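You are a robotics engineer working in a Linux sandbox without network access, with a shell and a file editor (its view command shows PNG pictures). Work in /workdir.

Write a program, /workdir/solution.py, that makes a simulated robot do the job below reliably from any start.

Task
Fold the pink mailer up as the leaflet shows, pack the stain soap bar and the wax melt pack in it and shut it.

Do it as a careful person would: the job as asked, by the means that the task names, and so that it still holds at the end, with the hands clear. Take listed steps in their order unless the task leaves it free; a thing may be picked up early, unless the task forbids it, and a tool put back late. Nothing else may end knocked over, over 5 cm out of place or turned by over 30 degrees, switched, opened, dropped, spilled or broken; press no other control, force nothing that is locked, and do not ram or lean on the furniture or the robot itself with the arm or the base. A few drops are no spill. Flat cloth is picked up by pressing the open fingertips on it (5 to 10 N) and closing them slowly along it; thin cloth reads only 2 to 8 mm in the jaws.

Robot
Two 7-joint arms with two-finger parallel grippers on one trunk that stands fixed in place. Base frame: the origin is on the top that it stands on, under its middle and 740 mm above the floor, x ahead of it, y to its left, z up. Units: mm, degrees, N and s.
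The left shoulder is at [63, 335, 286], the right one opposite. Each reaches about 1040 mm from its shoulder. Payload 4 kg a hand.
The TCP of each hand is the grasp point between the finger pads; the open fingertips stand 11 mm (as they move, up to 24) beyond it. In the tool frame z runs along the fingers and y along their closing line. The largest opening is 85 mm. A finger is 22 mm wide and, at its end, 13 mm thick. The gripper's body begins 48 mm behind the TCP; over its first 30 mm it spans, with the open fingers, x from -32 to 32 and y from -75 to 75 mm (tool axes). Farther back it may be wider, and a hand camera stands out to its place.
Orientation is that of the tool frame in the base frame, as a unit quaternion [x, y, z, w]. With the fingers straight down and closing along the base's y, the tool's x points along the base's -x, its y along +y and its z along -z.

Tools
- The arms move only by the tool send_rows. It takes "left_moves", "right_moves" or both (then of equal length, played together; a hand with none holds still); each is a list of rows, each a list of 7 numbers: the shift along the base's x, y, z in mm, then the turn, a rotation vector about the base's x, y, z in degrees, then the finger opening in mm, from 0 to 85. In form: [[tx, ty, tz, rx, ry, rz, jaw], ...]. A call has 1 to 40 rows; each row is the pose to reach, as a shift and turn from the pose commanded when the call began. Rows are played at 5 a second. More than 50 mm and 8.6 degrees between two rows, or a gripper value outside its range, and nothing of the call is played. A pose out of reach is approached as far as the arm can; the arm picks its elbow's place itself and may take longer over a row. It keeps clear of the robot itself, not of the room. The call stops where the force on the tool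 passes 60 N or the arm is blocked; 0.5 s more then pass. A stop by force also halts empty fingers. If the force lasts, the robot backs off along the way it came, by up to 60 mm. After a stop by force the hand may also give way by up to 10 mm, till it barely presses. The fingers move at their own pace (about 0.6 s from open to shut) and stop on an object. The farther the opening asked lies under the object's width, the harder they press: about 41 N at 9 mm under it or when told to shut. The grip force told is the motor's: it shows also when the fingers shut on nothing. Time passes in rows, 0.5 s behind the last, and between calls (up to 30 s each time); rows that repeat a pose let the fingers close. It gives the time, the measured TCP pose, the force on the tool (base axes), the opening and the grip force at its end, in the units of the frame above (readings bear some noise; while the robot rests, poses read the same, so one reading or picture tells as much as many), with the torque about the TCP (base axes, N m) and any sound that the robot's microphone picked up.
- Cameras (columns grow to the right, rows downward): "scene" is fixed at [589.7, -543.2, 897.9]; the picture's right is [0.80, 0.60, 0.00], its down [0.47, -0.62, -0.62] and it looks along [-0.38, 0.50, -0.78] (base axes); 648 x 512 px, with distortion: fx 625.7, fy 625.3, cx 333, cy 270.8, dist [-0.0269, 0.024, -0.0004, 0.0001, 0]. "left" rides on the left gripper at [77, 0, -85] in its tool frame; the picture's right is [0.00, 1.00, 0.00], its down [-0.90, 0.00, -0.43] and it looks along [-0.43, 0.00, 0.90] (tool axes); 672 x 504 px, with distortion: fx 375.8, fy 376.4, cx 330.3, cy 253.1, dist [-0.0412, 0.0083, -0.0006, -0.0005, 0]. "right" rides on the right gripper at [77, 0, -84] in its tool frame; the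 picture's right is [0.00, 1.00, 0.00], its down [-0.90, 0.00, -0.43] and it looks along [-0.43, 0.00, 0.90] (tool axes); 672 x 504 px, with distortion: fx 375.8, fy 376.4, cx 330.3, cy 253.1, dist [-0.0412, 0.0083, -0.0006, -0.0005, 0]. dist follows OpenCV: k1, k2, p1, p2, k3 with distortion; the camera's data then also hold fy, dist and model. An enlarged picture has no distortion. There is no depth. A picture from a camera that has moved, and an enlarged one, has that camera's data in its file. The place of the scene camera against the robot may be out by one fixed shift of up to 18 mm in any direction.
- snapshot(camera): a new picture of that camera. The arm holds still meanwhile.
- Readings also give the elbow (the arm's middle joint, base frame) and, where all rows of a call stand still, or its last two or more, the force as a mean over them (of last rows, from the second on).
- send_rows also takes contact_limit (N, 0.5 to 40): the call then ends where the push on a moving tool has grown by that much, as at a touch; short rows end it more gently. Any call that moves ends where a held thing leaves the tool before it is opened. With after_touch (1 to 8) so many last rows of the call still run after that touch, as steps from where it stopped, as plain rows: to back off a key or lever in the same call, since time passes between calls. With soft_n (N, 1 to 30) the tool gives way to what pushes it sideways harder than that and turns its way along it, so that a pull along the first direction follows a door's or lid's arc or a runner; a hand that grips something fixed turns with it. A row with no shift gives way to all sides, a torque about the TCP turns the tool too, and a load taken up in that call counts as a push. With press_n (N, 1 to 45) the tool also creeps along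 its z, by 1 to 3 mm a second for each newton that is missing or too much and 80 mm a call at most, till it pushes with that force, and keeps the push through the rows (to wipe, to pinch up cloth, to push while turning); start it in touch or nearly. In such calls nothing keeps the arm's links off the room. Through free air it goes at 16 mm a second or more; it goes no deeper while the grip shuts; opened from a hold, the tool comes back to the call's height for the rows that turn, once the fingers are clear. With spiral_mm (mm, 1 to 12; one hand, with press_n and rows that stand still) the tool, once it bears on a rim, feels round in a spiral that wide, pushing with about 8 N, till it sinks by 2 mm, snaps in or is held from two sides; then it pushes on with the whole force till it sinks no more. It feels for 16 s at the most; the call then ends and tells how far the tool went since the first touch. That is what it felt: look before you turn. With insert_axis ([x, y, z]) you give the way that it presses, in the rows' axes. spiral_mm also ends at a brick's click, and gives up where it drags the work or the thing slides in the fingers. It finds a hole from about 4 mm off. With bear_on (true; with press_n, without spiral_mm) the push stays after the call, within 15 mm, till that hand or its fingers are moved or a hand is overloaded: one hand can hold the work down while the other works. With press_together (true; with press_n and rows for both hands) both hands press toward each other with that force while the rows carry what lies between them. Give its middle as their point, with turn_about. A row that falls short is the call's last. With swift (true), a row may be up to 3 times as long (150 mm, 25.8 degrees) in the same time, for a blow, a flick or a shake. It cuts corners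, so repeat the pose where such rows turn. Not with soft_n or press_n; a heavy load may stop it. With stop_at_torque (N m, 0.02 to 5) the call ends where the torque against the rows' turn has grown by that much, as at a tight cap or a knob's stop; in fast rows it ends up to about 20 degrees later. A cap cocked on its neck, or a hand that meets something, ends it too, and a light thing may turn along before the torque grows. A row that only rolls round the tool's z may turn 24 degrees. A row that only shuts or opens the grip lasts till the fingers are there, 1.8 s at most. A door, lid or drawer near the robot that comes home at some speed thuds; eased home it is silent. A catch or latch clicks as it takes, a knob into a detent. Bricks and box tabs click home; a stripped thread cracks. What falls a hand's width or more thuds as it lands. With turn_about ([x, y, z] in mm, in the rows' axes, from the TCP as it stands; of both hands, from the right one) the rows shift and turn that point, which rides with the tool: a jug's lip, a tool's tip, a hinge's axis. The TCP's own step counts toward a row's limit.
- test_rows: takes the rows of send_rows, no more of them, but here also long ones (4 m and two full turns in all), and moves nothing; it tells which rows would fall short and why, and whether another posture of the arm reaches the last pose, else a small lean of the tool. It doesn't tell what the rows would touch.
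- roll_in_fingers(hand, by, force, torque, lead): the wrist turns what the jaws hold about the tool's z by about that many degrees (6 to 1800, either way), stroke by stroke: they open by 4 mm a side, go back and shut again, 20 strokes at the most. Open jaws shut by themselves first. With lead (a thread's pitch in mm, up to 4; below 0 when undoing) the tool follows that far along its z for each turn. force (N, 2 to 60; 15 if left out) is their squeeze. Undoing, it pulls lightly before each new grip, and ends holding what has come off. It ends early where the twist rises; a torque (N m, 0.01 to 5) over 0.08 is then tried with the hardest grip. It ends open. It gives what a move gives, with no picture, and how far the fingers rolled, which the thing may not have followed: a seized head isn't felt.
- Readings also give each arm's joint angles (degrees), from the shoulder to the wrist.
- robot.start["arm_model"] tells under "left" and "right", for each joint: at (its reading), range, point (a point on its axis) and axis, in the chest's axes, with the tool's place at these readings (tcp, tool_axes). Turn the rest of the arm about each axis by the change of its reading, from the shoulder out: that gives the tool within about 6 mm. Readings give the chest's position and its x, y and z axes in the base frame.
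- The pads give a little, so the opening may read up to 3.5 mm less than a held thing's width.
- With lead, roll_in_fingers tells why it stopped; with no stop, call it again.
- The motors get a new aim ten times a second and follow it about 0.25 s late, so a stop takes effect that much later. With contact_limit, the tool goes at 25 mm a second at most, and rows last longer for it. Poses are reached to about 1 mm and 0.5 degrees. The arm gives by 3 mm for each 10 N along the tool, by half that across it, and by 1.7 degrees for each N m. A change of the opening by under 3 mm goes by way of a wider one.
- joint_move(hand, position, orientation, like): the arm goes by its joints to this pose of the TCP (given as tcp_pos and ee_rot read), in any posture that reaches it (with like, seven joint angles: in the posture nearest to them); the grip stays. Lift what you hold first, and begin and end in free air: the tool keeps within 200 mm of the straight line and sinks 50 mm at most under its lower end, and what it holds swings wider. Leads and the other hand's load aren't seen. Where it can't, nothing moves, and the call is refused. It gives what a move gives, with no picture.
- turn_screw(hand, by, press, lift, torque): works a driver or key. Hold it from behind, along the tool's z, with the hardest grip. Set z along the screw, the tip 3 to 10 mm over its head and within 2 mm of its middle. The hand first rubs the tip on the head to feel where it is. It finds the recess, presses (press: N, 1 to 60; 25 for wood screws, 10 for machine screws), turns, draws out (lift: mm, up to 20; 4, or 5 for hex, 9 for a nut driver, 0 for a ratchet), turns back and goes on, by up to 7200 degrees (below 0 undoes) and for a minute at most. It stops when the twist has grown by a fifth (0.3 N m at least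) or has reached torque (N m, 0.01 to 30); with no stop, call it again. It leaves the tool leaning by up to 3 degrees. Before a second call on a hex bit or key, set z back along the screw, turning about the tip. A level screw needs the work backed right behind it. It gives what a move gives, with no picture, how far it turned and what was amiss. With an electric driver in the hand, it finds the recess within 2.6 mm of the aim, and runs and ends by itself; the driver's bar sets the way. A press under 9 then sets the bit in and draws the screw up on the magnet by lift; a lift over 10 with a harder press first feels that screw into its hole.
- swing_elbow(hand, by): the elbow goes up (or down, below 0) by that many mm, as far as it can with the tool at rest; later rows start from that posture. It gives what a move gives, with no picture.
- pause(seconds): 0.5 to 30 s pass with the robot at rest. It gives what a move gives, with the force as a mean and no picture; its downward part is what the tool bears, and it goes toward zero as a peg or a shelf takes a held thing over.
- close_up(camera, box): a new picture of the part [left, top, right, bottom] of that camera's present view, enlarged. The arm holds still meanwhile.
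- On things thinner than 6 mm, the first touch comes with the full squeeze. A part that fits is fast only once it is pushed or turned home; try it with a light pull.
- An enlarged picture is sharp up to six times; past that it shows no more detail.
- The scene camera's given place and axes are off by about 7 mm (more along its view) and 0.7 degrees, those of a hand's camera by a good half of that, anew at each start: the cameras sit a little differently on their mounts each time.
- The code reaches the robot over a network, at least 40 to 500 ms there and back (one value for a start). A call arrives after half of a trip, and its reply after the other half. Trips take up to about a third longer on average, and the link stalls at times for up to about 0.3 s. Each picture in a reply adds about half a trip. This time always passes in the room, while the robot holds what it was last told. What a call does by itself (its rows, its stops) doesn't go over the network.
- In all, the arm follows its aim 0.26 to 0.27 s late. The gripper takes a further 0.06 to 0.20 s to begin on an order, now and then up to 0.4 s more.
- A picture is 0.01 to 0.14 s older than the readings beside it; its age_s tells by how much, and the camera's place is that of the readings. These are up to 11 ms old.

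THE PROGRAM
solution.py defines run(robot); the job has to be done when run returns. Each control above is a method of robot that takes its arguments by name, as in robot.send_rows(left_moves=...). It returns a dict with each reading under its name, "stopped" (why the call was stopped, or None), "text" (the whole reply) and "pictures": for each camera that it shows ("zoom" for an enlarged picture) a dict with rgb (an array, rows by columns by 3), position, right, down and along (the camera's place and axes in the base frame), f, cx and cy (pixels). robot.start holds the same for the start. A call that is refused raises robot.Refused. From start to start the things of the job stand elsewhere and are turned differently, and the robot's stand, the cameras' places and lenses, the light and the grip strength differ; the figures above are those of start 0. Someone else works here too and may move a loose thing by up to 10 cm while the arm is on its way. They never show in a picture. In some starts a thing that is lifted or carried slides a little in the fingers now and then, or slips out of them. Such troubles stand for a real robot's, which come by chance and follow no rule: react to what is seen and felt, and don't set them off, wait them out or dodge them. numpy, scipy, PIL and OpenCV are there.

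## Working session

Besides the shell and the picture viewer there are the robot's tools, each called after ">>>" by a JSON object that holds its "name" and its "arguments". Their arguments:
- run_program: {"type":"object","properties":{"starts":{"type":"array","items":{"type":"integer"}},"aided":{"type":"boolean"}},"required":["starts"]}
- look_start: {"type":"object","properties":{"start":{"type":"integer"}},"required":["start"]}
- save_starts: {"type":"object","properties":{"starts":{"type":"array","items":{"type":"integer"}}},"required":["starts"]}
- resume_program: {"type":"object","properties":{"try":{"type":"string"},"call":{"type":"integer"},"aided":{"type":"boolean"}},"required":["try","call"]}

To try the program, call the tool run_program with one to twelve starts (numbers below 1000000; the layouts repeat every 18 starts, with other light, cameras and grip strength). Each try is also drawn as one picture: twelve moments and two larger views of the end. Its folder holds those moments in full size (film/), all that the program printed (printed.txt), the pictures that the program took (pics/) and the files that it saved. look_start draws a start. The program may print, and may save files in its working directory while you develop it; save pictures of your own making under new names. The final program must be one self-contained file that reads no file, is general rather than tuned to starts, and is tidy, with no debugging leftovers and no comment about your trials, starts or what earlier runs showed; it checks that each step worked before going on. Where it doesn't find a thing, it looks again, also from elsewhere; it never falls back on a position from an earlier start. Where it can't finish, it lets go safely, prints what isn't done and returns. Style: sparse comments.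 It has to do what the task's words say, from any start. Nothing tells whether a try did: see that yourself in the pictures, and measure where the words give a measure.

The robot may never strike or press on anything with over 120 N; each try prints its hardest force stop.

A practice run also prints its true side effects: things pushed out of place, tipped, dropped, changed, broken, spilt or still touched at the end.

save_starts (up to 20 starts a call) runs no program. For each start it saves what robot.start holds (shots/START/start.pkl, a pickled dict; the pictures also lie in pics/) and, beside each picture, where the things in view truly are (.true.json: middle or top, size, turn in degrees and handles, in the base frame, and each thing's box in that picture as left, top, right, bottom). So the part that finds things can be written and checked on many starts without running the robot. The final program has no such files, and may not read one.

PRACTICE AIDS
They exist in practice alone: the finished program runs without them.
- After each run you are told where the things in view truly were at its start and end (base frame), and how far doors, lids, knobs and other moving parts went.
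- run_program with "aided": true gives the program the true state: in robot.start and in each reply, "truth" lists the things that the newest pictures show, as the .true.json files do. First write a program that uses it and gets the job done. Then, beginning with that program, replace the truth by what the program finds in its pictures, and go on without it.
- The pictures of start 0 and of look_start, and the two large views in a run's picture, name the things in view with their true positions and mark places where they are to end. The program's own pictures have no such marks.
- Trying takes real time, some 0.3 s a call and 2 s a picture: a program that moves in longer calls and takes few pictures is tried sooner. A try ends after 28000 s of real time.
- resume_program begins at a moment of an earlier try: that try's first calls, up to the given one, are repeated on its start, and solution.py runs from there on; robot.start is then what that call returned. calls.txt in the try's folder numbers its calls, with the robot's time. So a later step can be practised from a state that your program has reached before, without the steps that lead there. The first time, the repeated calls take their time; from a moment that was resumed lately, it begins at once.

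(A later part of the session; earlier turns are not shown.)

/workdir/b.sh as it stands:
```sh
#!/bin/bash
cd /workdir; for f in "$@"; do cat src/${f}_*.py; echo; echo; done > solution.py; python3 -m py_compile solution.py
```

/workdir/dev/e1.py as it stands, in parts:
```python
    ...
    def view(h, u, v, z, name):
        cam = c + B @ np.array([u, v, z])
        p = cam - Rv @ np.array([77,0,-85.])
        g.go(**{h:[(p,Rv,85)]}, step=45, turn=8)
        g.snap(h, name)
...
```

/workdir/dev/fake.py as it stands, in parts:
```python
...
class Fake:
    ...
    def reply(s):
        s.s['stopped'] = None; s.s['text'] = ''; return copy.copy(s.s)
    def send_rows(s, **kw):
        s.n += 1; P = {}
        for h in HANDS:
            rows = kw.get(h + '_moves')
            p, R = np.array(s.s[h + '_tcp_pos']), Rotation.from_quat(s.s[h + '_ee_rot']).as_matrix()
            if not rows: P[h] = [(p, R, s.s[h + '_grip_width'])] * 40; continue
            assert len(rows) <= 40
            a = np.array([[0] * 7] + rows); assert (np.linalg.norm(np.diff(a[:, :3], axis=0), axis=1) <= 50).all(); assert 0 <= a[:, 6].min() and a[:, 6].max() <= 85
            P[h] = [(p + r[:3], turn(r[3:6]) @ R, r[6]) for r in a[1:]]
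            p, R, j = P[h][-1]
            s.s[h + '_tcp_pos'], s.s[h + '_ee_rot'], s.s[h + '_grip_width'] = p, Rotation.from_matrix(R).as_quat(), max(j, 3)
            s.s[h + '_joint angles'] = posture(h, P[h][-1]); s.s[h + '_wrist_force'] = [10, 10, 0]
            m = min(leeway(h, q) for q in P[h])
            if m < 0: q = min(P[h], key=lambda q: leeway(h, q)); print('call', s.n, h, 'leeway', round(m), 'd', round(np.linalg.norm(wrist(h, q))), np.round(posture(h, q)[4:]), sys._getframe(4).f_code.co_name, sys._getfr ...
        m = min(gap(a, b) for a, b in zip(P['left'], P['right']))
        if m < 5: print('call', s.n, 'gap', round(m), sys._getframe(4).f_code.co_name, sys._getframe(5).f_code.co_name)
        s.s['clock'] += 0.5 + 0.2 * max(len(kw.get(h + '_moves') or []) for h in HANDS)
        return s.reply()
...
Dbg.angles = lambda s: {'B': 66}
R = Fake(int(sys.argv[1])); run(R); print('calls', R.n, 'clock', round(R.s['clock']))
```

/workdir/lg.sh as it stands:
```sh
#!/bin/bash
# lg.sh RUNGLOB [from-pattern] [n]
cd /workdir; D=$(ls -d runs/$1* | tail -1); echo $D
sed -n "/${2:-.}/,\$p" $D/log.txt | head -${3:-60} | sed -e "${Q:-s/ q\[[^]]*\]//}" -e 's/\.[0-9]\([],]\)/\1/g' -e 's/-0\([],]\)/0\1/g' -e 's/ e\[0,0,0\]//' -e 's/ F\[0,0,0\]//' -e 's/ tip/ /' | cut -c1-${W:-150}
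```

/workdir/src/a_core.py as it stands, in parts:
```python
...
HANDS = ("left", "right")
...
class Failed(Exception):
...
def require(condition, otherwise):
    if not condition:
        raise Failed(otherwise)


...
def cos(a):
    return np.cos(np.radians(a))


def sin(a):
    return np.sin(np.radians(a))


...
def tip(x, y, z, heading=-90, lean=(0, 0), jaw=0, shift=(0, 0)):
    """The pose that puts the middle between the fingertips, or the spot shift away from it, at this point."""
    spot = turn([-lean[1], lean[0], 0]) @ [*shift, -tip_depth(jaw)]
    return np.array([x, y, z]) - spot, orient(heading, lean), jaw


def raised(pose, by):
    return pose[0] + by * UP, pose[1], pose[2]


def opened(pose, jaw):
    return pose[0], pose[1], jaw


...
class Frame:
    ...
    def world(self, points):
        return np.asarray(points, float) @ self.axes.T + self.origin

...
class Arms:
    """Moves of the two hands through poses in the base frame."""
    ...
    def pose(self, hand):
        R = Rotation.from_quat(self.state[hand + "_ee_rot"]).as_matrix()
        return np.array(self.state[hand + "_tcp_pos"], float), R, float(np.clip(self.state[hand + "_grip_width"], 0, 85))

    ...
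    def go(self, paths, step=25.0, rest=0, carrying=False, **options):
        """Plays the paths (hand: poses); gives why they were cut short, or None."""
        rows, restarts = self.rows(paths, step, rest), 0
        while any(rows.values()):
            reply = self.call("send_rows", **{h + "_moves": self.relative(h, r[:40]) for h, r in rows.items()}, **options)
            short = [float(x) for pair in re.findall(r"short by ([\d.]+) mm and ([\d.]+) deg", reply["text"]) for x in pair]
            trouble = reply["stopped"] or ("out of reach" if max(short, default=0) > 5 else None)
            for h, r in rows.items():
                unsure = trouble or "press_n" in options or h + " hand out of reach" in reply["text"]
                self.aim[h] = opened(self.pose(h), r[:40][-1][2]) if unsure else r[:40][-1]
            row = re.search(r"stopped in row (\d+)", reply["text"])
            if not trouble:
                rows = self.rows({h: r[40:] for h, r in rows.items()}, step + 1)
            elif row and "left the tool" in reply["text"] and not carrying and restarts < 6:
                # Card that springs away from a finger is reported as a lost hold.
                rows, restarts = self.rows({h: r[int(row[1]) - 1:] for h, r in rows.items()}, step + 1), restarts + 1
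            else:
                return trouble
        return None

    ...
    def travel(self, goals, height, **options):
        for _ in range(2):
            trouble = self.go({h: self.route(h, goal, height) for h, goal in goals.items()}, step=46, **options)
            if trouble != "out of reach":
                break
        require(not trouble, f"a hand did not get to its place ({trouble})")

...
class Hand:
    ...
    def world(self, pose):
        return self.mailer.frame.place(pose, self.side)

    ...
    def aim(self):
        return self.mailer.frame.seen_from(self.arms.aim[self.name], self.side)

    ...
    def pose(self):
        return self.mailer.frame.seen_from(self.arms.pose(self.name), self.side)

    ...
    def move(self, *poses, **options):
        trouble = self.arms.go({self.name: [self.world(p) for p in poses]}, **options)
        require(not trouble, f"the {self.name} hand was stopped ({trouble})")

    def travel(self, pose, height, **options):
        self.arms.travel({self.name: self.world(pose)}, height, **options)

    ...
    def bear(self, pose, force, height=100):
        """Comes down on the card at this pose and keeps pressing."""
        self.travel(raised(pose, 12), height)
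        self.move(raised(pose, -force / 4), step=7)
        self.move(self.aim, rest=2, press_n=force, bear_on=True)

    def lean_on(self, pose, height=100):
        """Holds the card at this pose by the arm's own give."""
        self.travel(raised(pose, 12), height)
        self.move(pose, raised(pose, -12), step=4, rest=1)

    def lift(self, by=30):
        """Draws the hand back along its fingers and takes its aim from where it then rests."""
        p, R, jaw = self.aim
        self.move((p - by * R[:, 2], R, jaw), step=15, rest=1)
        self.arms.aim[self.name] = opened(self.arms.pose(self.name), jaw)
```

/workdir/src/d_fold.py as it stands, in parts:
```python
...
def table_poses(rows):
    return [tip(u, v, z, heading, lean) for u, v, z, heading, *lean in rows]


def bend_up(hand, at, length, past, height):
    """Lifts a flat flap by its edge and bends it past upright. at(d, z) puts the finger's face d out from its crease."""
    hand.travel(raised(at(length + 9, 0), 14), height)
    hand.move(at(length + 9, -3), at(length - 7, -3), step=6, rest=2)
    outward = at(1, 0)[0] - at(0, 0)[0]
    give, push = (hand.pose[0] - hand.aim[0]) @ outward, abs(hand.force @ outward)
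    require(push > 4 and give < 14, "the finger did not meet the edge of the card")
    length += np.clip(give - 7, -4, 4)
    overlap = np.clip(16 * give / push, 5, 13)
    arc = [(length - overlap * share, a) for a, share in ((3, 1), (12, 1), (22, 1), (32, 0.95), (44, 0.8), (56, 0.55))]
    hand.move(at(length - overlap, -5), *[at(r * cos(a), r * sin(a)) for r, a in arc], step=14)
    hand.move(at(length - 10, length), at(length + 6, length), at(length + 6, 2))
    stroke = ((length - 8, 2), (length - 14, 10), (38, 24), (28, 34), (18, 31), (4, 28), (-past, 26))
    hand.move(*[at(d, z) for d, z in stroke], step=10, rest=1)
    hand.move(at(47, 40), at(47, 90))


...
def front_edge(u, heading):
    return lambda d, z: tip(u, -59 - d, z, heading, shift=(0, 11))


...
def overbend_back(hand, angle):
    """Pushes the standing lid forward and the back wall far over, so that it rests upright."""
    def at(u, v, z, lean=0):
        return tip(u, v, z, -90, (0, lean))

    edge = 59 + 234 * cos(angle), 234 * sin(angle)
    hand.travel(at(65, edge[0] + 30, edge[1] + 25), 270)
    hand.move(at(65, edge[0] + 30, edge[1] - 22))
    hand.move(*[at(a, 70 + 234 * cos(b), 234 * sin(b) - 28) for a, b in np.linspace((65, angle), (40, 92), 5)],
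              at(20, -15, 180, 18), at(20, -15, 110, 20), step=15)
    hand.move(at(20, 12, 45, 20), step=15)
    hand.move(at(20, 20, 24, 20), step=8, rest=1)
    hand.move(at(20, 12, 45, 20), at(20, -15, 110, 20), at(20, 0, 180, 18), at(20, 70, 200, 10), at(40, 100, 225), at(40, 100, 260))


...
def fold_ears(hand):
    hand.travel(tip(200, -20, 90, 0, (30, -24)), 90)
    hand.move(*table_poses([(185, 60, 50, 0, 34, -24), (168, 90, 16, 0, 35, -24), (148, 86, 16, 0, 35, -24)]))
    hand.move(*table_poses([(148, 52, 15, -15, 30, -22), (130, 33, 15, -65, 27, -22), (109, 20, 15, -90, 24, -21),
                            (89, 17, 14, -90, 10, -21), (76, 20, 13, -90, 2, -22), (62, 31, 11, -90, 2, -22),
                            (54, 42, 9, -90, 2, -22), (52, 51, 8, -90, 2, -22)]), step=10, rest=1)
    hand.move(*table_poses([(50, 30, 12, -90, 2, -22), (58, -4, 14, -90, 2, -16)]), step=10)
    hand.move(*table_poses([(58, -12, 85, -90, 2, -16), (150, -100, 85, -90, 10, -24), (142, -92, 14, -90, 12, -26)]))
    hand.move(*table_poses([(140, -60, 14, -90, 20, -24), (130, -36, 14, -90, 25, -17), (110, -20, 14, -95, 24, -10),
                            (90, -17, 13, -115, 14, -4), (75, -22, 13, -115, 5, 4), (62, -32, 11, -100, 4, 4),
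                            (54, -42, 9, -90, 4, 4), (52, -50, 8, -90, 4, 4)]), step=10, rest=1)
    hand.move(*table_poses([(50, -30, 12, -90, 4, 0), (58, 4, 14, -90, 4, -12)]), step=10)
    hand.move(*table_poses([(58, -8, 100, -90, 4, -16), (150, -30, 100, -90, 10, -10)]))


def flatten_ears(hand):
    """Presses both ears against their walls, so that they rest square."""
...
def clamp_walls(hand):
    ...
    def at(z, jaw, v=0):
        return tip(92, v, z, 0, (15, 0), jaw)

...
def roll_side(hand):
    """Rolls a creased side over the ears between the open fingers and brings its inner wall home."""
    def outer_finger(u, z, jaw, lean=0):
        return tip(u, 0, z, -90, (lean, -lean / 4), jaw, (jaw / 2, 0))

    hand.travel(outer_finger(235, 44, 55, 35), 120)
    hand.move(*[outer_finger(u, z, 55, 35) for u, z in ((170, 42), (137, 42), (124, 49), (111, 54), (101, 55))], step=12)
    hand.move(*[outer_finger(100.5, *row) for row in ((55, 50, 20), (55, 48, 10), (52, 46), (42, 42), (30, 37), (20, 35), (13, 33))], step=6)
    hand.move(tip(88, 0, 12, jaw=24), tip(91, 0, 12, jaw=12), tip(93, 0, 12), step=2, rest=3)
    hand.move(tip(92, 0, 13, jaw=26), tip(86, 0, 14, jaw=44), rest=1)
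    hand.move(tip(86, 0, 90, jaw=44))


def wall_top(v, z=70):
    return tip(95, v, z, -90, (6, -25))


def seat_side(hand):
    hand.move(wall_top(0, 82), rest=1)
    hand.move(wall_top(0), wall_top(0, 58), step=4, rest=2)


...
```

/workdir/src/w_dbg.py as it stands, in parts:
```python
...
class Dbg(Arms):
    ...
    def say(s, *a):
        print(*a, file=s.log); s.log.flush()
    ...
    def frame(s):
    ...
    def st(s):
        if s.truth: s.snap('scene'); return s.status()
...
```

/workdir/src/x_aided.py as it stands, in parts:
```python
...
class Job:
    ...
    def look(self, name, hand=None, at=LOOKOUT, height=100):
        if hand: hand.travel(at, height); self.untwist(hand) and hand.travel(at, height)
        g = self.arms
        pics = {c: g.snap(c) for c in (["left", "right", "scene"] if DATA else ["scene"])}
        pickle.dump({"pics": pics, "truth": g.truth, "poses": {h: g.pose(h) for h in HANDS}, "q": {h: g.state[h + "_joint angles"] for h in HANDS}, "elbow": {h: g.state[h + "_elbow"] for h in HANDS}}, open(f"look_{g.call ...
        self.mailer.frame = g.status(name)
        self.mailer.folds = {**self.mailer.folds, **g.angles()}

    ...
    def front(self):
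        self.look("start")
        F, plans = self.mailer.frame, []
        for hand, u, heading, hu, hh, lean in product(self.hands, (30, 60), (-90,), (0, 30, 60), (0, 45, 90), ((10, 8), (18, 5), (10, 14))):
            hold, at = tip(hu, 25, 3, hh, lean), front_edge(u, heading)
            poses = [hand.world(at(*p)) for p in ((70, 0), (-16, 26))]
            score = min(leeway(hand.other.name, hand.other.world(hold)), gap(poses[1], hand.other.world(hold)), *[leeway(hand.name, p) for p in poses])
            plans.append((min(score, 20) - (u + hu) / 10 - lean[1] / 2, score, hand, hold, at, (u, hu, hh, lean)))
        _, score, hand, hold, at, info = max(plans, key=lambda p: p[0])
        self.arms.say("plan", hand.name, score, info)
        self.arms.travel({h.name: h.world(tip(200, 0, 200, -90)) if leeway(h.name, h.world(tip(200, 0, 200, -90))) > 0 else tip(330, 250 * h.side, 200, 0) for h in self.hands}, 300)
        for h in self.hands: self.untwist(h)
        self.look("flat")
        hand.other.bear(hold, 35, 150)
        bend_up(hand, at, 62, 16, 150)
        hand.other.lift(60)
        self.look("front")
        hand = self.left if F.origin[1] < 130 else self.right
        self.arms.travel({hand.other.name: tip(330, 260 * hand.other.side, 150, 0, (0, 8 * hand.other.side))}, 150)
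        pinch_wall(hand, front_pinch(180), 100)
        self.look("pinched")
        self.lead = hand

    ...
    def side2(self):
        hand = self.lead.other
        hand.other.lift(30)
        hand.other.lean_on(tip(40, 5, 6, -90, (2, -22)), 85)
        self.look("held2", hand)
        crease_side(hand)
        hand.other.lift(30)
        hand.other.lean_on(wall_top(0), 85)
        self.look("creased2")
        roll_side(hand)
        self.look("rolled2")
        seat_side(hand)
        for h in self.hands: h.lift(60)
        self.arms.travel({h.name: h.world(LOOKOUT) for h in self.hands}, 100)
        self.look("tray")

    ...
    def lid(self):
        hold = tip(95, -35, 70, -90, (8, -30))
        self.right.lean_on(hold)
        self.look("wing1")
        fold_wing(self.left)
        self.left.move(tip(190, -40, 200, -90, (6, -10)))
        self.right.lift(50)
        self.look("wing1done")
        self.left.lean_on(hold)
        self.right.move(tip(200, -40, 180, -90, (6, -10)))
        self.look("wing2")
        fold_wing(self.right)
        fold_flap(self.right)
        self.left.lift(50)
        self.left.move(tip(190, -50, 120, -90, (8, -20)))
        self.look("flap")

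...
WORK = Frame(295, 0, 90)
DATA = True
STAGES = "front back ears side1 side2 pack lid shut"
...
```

```bash
cd /workdir && ./lg.sh 066_start0 'plan' 14; ./lg.sh 066_start4 '== flat' 8; ./lg.sh 066_start9 '== released' 24;  ./lg.sh 066_start9 '== held1' 48 | tail -36; ./lg.sh 066_start10 '== ears1' 9
```

```text
runs/066_start0
plan right 22.210986356889975 (30, 30, 45, (18, 5))
#4 t7 l [201,1,199] e[1,1,0] w0.0 
#4 t7 r [-199,0,200] e[1,0,0] F[0,-1,0] w0.6 
  == flat #7  [221, -108] 118.8 tilt 0
#8 t15 l [30,23,14] e[0,-1,0] F[0,0,1] w0.0 
#9 t16 l [30,24,5] e[0,-1,11] F[4,-2,31] w0.0 
#10 t17 l [30,24,5] e[0,-1,10] F[6,-2,35] w0.0 
#11 t20 r [-30,-141,14] w0.6 
#12 t22 r [-30,-133,0] e[0,-7,3] F[0,-8,3] w0.6 
#13 t23 r [-28,-138,1] e[0,-31,-44] F[0,-1,1] w0.6 
    ['stopped in row 3 (left hand): the force on the tool passed its limit at 60 N (the readings are from after the stop); the commanded pose is now t
FAILED the right hand was stopped (stopped in row 3 (left hand): the force on the tool passed its limit at 60 N (the readings are from after the stop)
  == failed #16  [218, -110] 117.9 tilt 0
runs/066_start4
  == flat #7  [209, 98] 72.2 tilt 0
#8 t14 r [-31,24,16] e[0,-1,0] w0.0 
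#9 t15 r [-31,24,4] e[-1,0,9] F[-5,-1,23] w0.0 
#10 t16 r [-31,24,3] e[0,0,9] F[-10,0,31] w0.0 
#11 t19 l [29,-139,12] e[-1,1,-1] F[1,0,0] w0.1 
#12 t21 l [30,-133,0] e[0,-7,3] F[0,-8,4] w0.1 
#13 t22 l [30,-135,0] e[3,-29,-45] w0.1 
    ['stopped in row 3 (right hand): the force on the tool passed its limit at 60 N (the readings are from after the stop); the commanded pose is now 
runs/066_start9
  == released #53  [295, 1] 90.0 tilt 0
#54 t104 l [65,226,215] F[0,-1,0] w0.0 
#55 t105 l [66,227,169] w0.0 
#56 t111 l [19,-15,111] e[-1,0,0] w0.0 L=5 B=124
#57 t112 l [20,11,48] e[0,-1,3] F[-1,0,8] w0.0 B=138 L=8 lbe=-3 rbe=-3
#58 t114 l [18,18,34] e[-1,-2,10] F[1,0,25] w0.0 B=145 L=2 lbe=-16 rbe=-16
#59 t118 l [41,101,261] w0.0 lbe=-5 B=75 rbe=-5
#60 t121 l [-21,-132,20] e[-1,-3,0] F[-1,0,0] w0.0 
#61 t125 l [-20,-30,34] e[0,-7,13] F[6,-6,23] w0.0 F=143 lfe=-9 rfe=-9
#62 t127 l [-20,-85,90] w0.0 F=73 lfe=-0 rfe=-0
#63 t129 l [190,-24,120] w0.0 
#64 t130 l [191,-24,277] w0.0 
UNTWIST left [-121, -28, -117, 121, -37, 61, 26] [-5, -4, 0, 100, 0, 84, 4]
#66 t138 l [190,-22,121] e[0,2,0] F[0,0,1] w0.0 
  == overbent #69 lbe=-5 rbe=-5 [296, 1] 90.0 tilt 0
###### ears 69
#70 t143 l [201,-20,91] w0.0 
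#71 t145 l [148,86,15] e[0,0,-1] F[2,0,0] w0.0 rbe=3
#72 t151 l [53,49,9] e[1,-1,1] F[2,-2,1] w0.0 rbe=172 B=52
#73 t153 l [58,-4,15] w0.0 rbe=91
#74 t156 l [143,-92,15] e[0,0,1] w0.0 
#75 t161 l [54,-46,10] e[1,1,1] F[3,5,4] w0.0 rfe=172 F=57 B=54
#76 t163 l [58,6,14] w0.0 rfe=91
#77 t165 l [150,-27,101] e[0,-1,1] w0.0 
#117 t240 l [98,2,63] e[0,0,-1] F[1,1,0] w3.3 ri=2 ro=91
#118 t244 l [162,2,6] F[1,0,4] w3.3 ri=7 rt=80 ro=4
#119 t246 l [162,2,7] e[3,0,1] F[5,-1,8] w3.8 ri=17 rt=100
#120 t248 l [163,1,5] e[1,0,-1] F[3,-2,1] w3.2 ri=13 rt=78 ro=0
#121 t251 l [98,1,68] e[0,0,-1] F[2,-2,4] w3.2 ri=2 rt=-2 ro=91
#122 t253 l [97,2,68] e[0,1,-1] F[1,0,-1] w25.1 ri=14 rt=17 ro=80
#123 t256 l [214,-9,123] e[0,1,-2] w55.4 ri=24 rt=25 ro=43
#124 t258 r [-63,-12,78] e[1,-1,-12] w0.0 L=0
  == creased1 #127 B=54 F=61 lbe=90 lfe=91 ri=24 ro=43 rt=25 [301, 3] 90.0 tilt 0
#128 t262 r [-92,-19,94] e[0,0,-1] w85.0 
#129 t263 r [-92,0,83] e[0,0,-1] w85.0 
#130 t272 r [-92,0,54] e[0,0,1] F[-1,0,5] w39.9 F=90 B=86
  == clamped #133 B=86 F=90 lbe=90 lfe=91 ri=24 rt=25 [301, 3] 89.7 tilt 0
#134 t274 l [214,0,57] e[1,1,-3] w55.4 
#135 t278 l [78,0,68] e[0,1,-2] F[1,0,0] w55.7 rt=38 ri=38 ro=88
#136 t282 l [85,1,11] e[0,0,-1] w32.8 ri=76 rt=82
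#137 t285 l [95,0,11] e[0,1,-1] F[-2,0,2] w9.1 ri=110 ro=90 rt=70 lfe=96 lbe=93
#138 t286 l [88,-1,13] e[-1,0,-1] w44.5 ri=91 ro=88 rt=64 rfe=89 F=86
#139 t288 l [88,1,89] e[0,1,-1] w43.9 ri=61 rt=35 rbe=88 ro=50
  == rolled1 #142 lbe=94 lfe=97 rbe=88 rfe=89 ri=61 ro=50 rt=35 [301, 1] 89.7 tilt 0
#143 t290 l [106,1,82] F[3,0,3] w9.7 ri=58 lfe=110 lbe=105 rt=48 ro=36
#144 t292 l [158,0,61] e[-1,1,3] F[1,2,14] w4.0 ri=97 F=74 lfe=91 rt=2 ro=-0 lbe=90 B=75
#145 t294 r [-39,-6,100] e[0,2,-1] w39.6 
#146 t298 r [-124,-36,121] e[0,-1,0] w0.0 
  == seated1 #149 lbe=90 lfe=91 rbe=88 rfe=89 ri=99 [295, -63] 87.9 tilt 0
###### side2 149
#150 t300 l [163,0,83] e[0,0,-1] F[-1,0,0] w3.3 ri=55 rt=21 ro=16
#151 t302 l [104,3,16] e[-2,1,-2] F[-1,0,1] w0.0 ri=122 rfe=94 ro=6 rbe=94 rt=57 F=70 B=73
#152 t304 l [106,4,10] e[0,2,15] F[6,6,38] w0.0 ro=0 rt=61
#153 t306 r [-123,-33,122] e[0,-1,1] F[0,0,-1] w0.0 
  == held2 #156 B=73 F=70 lbe=90 lfe=90 rbe=92 rfe=94 ri=120 rt=62 [287, -130] 86.8 tilt 0
#157 t311 r [-247,0,15] e[0,0,1] w0.0 ri=119 rt=64
#158 t314 r [-240,0,0] e[-7,0,3] F[-18,1,6] w0.0 
#159 t316 r [-215,0,49] e[-3,0,2] F[-9,2,10] w0.0 li=48 rt=66 lt=7
#160 t318 r [-246,-1,1] e[0,-1,-1] w0.0 ri=117 li=20 lt=0
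#161 t321 r [-174,0,27] F[-3,0,2] w0.0 li=93 lt=12 rt=67
runs/066_start10
  == ears1 #80 lbe=-4 rbe=91 rfe=91 [298, 2] 88.9 tilt 0
#81 t165 r [-200,-20,89] w0.0 
#82 t167 r [-156,88,15] e[-6,2,0] F[-22,5,4] w0.0 
#83 t172 r [-54,50,9] e[0,-2,1] F[-2,-4,2] w0.0 lbe=172 B=49
#84 t175 r [-60,-4,14] w0.0 lbe=91 B=54
#85 t178 r [-145,-114,16] e[-5,-5,1] F[-8,-7,6] w0.0 lfe=-2 F=29
#86 t182 r [-129,-86,16] e[-52,18,7] w0.0 lfe=37 F=75
    ['stopped in row 16 (left hand): the force on the tool passed its limit at 60 N (the readings are from after the stop); the commanded pose is now 
FAILED the right hand was stopped (stopped in row 16 (left hand): the force on the tool passed its limit at 60 N (the readings are from after the stop
```

```bash
cd /workdir
python3 - <<'E'
p='src/d_fold.py'; s=open(p).read()
s=s.replace('''(89, 17, 14, -90, 10, -21), (76, 20, 13, -90, 2, -22), (62, 31, 11, -90, 2, -22),
                            (54, 42, 9, -90, 2, -22), (52, 51, 8, -90, 2, -22)]), step=10, rest=1)
    hand.move(*table_poses([(50, 30, 12, -90, 2, -22), (58, -4, 14, -90, 2, -16)]), step=10)
    hand.move(*table_poses([(58, -12, 85, -90, 2, -16),''','''(89, 17, 14, -90, 10, -21), (76, 20, 13, -90, 2, -22)]), step=12, rest=1)
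    hand.move(tip(66, -8, 14, -90, (2, -16)), step=7)
    hand.move(*table_poses([(66, -12, 85, -90, 2, -16),''')
s=s.replace('''(75, -22, 13, -115, 5, 4), (62, -32, 11, -100, 4, 4),
                            (54, -42, 9, -90, 4, 4), (52, -50, 8, -90, 4, 4)]), step=10, rest=1)
    hand.move(*table_poses([(50, -30, 12, -90, 4, 0), (58, 4, 14, -90, 4, -12)]), step=10)
    hand.move(*table_poses([(58, -8, 100, -90, 4, -16), (150, -30, 100, -90, 10, -10)]))''','''(75, -22, 13, -130, 5, 4)]), step=12, rest=1)
    hand.move(tip(68, 6, 14, -110, (4, -12)), step=7)
    hand.move(*table_poses([(68, -8, 85, -90, 4, -16), (150, -30, 90, -90, 10, -10)]))''')
s=s.replace("(168, 90, 16, 0, 35, -24), (148, 86, 16, 0, 35, -24)","(168, 95, 16, 0, 35, -24), (148, 92, 16, 0, 35, -24)")
s=s.replace("return tip(92, v, z, 0, (15, 0), jaw)","return tip(105, v, z, 0, (10, 0), jaw)")
s=s.replace("hand.move(at(20, 20, 24, 20), step=8, rest=1)","hand.move(at(20, 16, 31, 20), step=8, rest=1)")
s=s.replace('''(30, 37), (20, 35), (13, 33))], step=6)
    hand.move(tip(88, 0, 12, jaw=24), tip(91, 0, 12, jaw=12), tip(93, 0, 12), step=2, rest=3)
    hand.move(tip(92, 0, 13, jaw=26), tip(86, 0, 14, jaw=44), rest=1)
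    hand.move(tip(86, 0, 90, jaw=44))''','''(30, 37), (20, 35), (17, 33))], step=6)
    hand.move(tip(88, 0, 17, jaw=24), tip(91, 0, 17, jaw=12), tip(94, 0, 17), step=2, rest=3)
    hand.move(tip(94, 0, 2), step=3, rest=2)
    hand.move(tip(94, 0, 7, jaw=26), rest=1)
    hand.move(tip(94, 0, 85, jaw=26))''')
open(p,'w').write(s)
E
cat > src/y_exp.py <<'E'
def run(robot):
    job = Job(robot); g = job.arms
    job.look("start")
    hand = job.right if job.mailer.frame.origin[1] < 0 else job.left
    g.travel({h.name: h.world(tip(200, 0, 200, -90)) for h in job.hands}, 300)
    for name, hold, force, opt in (("bear35", tip(30, 25, 3, 45, (18, 5)), 35, {}), ("axis28", tip(30, 25, 3, 45, (18, 5)), 28, {"insert_axis": [0, 0, -1]}),
                              ("lean", tip(30, 25, 3, 45, (18, 5)), 0, {}), ("up28", tip(60, 48, 3, 45, (8, 0)), 28, {})):
        job.mailer.frame = g.st()
        try:
            o = hand.other
            o.travel(raised(hold, 12), 40); o.move(raised(hold, -(force or 30) / 4), step=7)
            if force: o.move(o.aim, rest=2, press_n=force, bear_on=True, **opt)
            at = front_edge(30, -90)
            hand.travel(at(71, 14), 40); hand.move(at(71, -3))
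            for d, z in ((55, -3), (53, -5), (51, -5), (49, -5), (47, -5)):
                Arms.go(g, {hand.name: [hand.world(at(d, z))]}, step=6, rest=2)
                g.say(name, d, z, "push", hand.force.round(), "give", (hand.pose[0] - hand.aim[0]).round(1), "holder", o.force.round(), (o.pose[0] - hold[0]).round(1), g.reply["stopped"])
                if g.reply["stopped"]: break
            hand.move(at(71, 10))
        except (Failed, robot.Refused) as e: g.say("X", e)
        hand.other.lift(40)
    g.st()
E
sed -i 's/^DATA = True/DATA = False/' src/x_aided.py; ./b.sh a d w x y
```

```text
(no output)
```

>>> {"name": "run_program", "arguments": {"starts": [4], "aided": true}}

```text
start 4: the program ran to its end; ended at 70 s after 54 calls; force stops 0; side effects: none; picture: runs/067_start4/film.png
truly, at the start (base frame, mm): pink mailer middle [209.0, 98.0, 2.0], turned 72.0 degrees; stain soap bar middle [224.0, 435.0, 10.0], turned 175.0 degrees; pink mailer inside top [205.0, 99.0, 3.0], turned 72.0 degrees; wax melt pack middle [269.0, -300.0, 10.0], turned -173.0 degrees; pink mailer left front ear middle [258.0, -44.0, 2.0], turned to -0.0 degrees (shut 90.0, open 0.0); pink mailer front wall middle [295.0, 71.0, 2.0], turned to 0.0 degrees (shut 90.0, open 0.0); pink mailer left outer wall middle [170.0, -26.0, 2.0], turned to -0.0 degrees (shut 90.0, open 0.0); pink mailer left wall top middle [159.0, -59.0, 2.0], turned to 0.0 degrees (shut 90.0, open 0.0); pink mailer right front ear middle [331.0, 187.0, 2.0], turned to -0.0 degrees (shut 90.0, open 0.0); pink mailer left inner wall middle [149.0, -92.0, 2.0], turned to 0.0 degrees (shut 90.0, open 0.0); pink mailer right inner wall middle [269.0, 288.0, 2.0], turned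 to 0.0 degrees (shut 90.0, open 0.0); pink mailer right outer wall middle [248.0, 222.0, 2.0], turned to -0.0 degrees (shut 90.0, open 0.0); pink mailer right wall top middle [259.0, 255.0, 2.0], turned to 0.0 degrees (shut 90.0, open 0.0); pink mailer left back ear middle [88.0, 9.0, 2.0], turned to 0.0 degrees (shut 90.0, open 0.0); pink mailer back wall middle [123.0, 125.0, 2.0], turned to -0.0 degrees (shut 90.0, open 0.0)
truly, at the end (base frame, mm): pink mailer middle [200.0, 98.0, 2.0], turned 75.0 degrees; stain soap bar middle [224.0, 435.0, 10.0], turned 175.0 degrees; pink mailer inside top [196.0, 99.0, 3.0], turned 75.0 degrees; wax melt pack middle [269.0, -300.0, 10.0], turned -173.0 degrees; pink mailer front wall middle [287.0, 75.0, 2.0], turned to 1.3 degrees (shut 90.0, open 0.0); pink mailer left back ear middle [82.0, 4.0, 2.0], turned to 0.1 degrees (shut 90.0, open 0.0); pink mailer left outer wall middle [166.0, -27.0, 2.0], turned to 0.0 degrees (shut 90.0, open 0.0); pink mailer back wall middle [112.0, 122.0, 2.0], turned to 0.1 degrees (shut 90.0, open 0.0); pink mailer right front ear middle [317.0, 192.0, 2.0], turned to 0.0 degrees (shut 90.0, open 0.0); pink mailer left wall top middle [157.0, -61.0, 2.0], turned to -0.0 degrees (shut 90.0, open 0.0); pink mailer left lid wing middle [-3.0, 38.0, 2.0], turned to 0.0 degrees (shut 90.0, open 0.0); pink mailer left inner wall middle [148.0, -94.0, 2.0], turned to -0.0 degrees (shut 90.0, open 0.0); pink mailer left front ear middle [255.0, -42.0, 2.0], turned to 0.0 degrees (shut 90.0, open 0.0); pink mailer lid middle [26.0, 145.0, 2.0], turned to -0.1 degrees (shut 90.0, open 0.0); pink mailer right outer wall middle [233.0, 224.0, 2.0], turned to 0.1 degrees (shut 90.0, open 0.0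); pink mailer right back ear middle [145.0, 238.0, 2.0], turned to 0.0 degrees (shut 90.0, open 0.0)
truly, parts that move: pink mailer left front ear turns from 90 (shut) to 0 (open) degrees: -0 at the start, -0 to -0 on the way, 0 at the end; pink mailer front wall turns from 90 (shut) to 0 (open) degrees: 0 at the start, 0 to 1.3 on the way, 1.3 at the end; pink mailer left outer wall turns from 90 (shut) to 0 (open) degrees: -0 at the start, -0 to 0.2 on the way, 0 at the end; pink mailer left wall top turns from 90 (shut) to 0 (open) degrees: 0 at the start, 0 to 0 on the way, -0 at the end; pink mailer right front ear turns from 90 (shut) to 0 (open) degrees: -0 at the start, -0 to -0 on the way, 0 at the end; pink mailer left inner wall turns from 90 (shut) to 0 (open) degrees: 0 at the start, 0 to 0 on the way, -0 at the end; pink mailer right inner wall turns from 90 (shut) to 0 (open) degrees: 0 at the start, 0 to 0 on the way, 0 at the end; pink mailer right outer wall turns from 90 (shut) to 0 (open) degrees: -0 at the start, -0 to 0.1 on the way, 0.1 at the end
```

```bash
cd /workdir && grep -v '^#' runs/067_start4/log.txt | cut -c1-170
```

```text
  == start #1  [209.0, 98.0] 72.2 tilt 0
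  ==  #3  [209.0, 98.0] 72.2 tilt 0
bear35 55 -3 push [ 1. -6.  5.] give [-0.1 -7.3  3.1] holder [10. -1. 34.] [0.6 0.1 2.5] None
bear35 53 -5 push [  1. -10.   8.] give [-0.1 -9.1  5.2] holder [10. -1. 35.] [0.6 0.1 2.5] None
bear35 51 -5 push [  1. -12.   5.] give [  0.  -10.8   5.3] holder [10. -1. 34.] [0.5 0.2 2.5] None
bear35 49 -5 push [  1. -14.   7.] give [  0.1 -12.5   5.1] holder [ 9. -1. 34.] [0.4 0.3 2.5] None
bear35 47 -5 push [  3. -16.   6.] give [  1.  -13.    5.2] holder [ 9.  0. 34.] [-0.1  1.3  2.6] None
  ==  #16  [207.0, 98.2] 72.8 tilt 0
axis28 55 -3 push [ 1. -9.  4.] give [ 1.  -7.2  3. ] holder [ 6. -2. 28.] [-0.6 -1.5  2.4] None
axis28 53 -5 push [  2. -11.   6.] give [ 1.1 -9.1  5. ] holder [ 6. -2. 28.] [-0.6 -1.5  2.4] None
axis28 51 -5 push [  2. -13.   8.] give [  1.1 -10.9   5.1] holder [ 6. -2. 28.] [-0.7 -1.4  2.4] None
axis28 49 -5 push [  3. -14.   7.] give [  1.4 -11.2   5.3] holder [ 6. -1. 28.] [-0.9 -0.4  2.4] None
axis28 47 -5 push [  4. -16.   7.] give [  1.5 -11.9   5.1] holder [ 6.  1. 28.] [-1.   0.8  2.4] None
  ==  #29  [203.8, 98.0] 73.1 tilt 0
lean 55 -3 push [ 1. -8.  5.] give [ 0.4 -7.   2.9] holder [ 5. -0. 24.] [-1.2 -2.1  2.6] None
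lean 53 -5 push [ 1. -9.  9.] give [ 0.5 -8.9  4.9] holder [ 5. -0. 23.] [-1.3 -2.   2.6] None
lean 51 -5 push [  2. -11.   9.] give [  0.5 -10.8   4.9] holder [ 5.  0. 23.] [-1.3 -2.   2.6] None
lean 49 -5 push [  2. -14.   8.] give [  0.9 -12.4   5.1] holder [ 4.  0. 23.] [-1.1 -1.6  2.5] None
lean 47 -5 push [  3. -15.   7.] give [  1.1 -13.8   5.1] holder [ 5.  1. 23.] [-1.2 -1.2  2.5] None
  ==  #41  [202.4, 97.4] 73.9 tilt 0
up28 55 -3 push [ 1. -8.  7.] give [ 0.5 -7.2  3.1] holder [ 5. -2. 27.] [-0.7 -0.   0.2] None
up28 53 -5 push [ 2. -9.  9.] give [ 0.5 -9.1  5.1] holder [ 5. -1. 27.] [-0.8  0.   0.2] None
up28 51 -5 push [  2. -11.   8.] give [  0.5 -10.9   5.2] holder [ 5. -2. 27.] [-0.8  0.1  0.2] None
up28 49 -5 push [  3. -12.   9.] give [  0.3 -11.8   5. ] holder [ 4. -1. 27.] [-0.7  0.7  0.4] None
up28 47 -5 push [  2. -14.  10.] give [  0.8 -13.    5.1] holder [ 4. -1. 27.] [-0.8  0.9  0.4] None
  ==  #54  [199.8, 98.2] 75.0 tilt 0
```

```bash
cd /workdir
python3 - <<'E'
p='src/a_core.py'; s=open(p).read()
a=s.index('    def lean_on('); b=s.index('    def lift(')
s=s[:a]+s[b:]
s=s.replace("press_n=force, bear_on=True)","press_n=force, bear_on=True, insert_axis=[0, 0, -1])")
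s=s.replace('''                self.aim[h] = opened(self.pose(h), r[:40][-1][2]) if unsure else r[:40][-1]
''','''                self.aim[h] = opened(self.pose(h), r[:40][-1][2]) if unsure else r[:40][-1]
            if reply["stopped"]:
                self.aim = {h: opened(self.pose(h), self.aim[h][2]) for h in HANDS}
''')
open(p,'w').write(s)
p='src/d_fold.py'; s=open(p).read()
a=s.index('    hand.travel(raised(at(length + 9, 0), 14), height)'); b=s.index('    hand.move(at(length - 10, length)')
s=s[:a]+'''    def arc(*steps):
        return [at((length - overlap * share) * cos(a), (length - overlap * share) * sin(a)) for a, share in steps]

    outward = at(1, 0)[0] - at(0, 0)[0]
    for wanted in (10, 12.5, 15, 17):
        hand.travel(raised(at(length + 9, 0), 14), height)
        hand.move(at(length + 9, -3), at(length - 6, -3), step=6, rest=2)
        give, push = (hand.pose[0] - hand.aim[0]) @ outward, hand.force @ outward
        require(push > 2.5 and give < 14, "the finger did not meet the edge of the card")
        length += give - 6
        overlap = np.clip(wanted * give / push, 4, 14)
        hand.move(at(length - overlap, -4), *arc((3, 1), (12, 1), (22, 1)), step=5, rest=1)
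        if hand.force @ outward > 2.5:
            break
        height = 30
    else:
        raise Failed("the finger slid off the edge of the card")
    hand.move(*arc((32, 0.95), (44, 0.8), (56, 0.55)), step=14)
'''+s[b:]
s=s.replace('''    hand.move(wall_top(0, 82), rest=1)
    hand.move(wall_top(0), wall_top(0, 58), step=4, rest=2)''','''    hand.move(wall_top(0, 82), rest=1)
    hand.bear(wall_top(0, 68), 28, 0)''')
open(p,'w').write(s)
p='src/x_aided.py'; s=open(p).read()
s=s.replace("hand.other.lean_on(tip(40, 5, 6, -90, (2, -22)), 85)","hand.other.bear(tip(40, 5, 3, -90, (2, -22)), 32, 85)")
s=s.replace("hand.other.lean_on(wall_top(0), 85)","hand.other.bear(wall_top(0, 68), 25, 85)")
s=s.replace("hold = tip(95, -35, 70, -90, (8, -30))","hold = tip(95, -35, 68, -90, (8, -30))").replace("lean_on(hold)","bear(hold, 25)")
s=s.replace('''        hand = self.lead.other
        hand.other.lift(30)''','''        hand = self.lead.other
        flatten_ears(hand)
        hand.other.lift(30)''')
s=s.replace("hand.other.bear(hold, 35, 150)","hand.other.bear(hold, 30, 150)").replace("DATA = False","DATA = True")
open(p,'w').write(s)
E
grep -n lean_on src/*; ./b.sh a d w x; sed -i 's/\[10, 10, 0\]/[10, 10, 0]; s.s[h + "_wrist_force"] = list(F0.get(h, [0,0,0]))/' dev/fake.py; python3 - <<'E'
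p='/workdir/dev/fake.py'; s=open(p).read()
s=s.replace('; s.s[h + "_wrist_force"] = list(F0.get(h, [0,0,0]))','')
s=s.replace("R = Fake(","class Ten(np.ndarray):\n    def __matmul__(s, o): return 10.0\nHand.force = property(lambda s: np.ones(3).view(Ten))\nR = Fake(")
open(p,'w').write(s)
E
python3 dev/fake.py 10 | tail
```

```text
call 17 right leeway -15 d 286 [ -79.  -17. -179.] go travel
calls 225 clock 467
```

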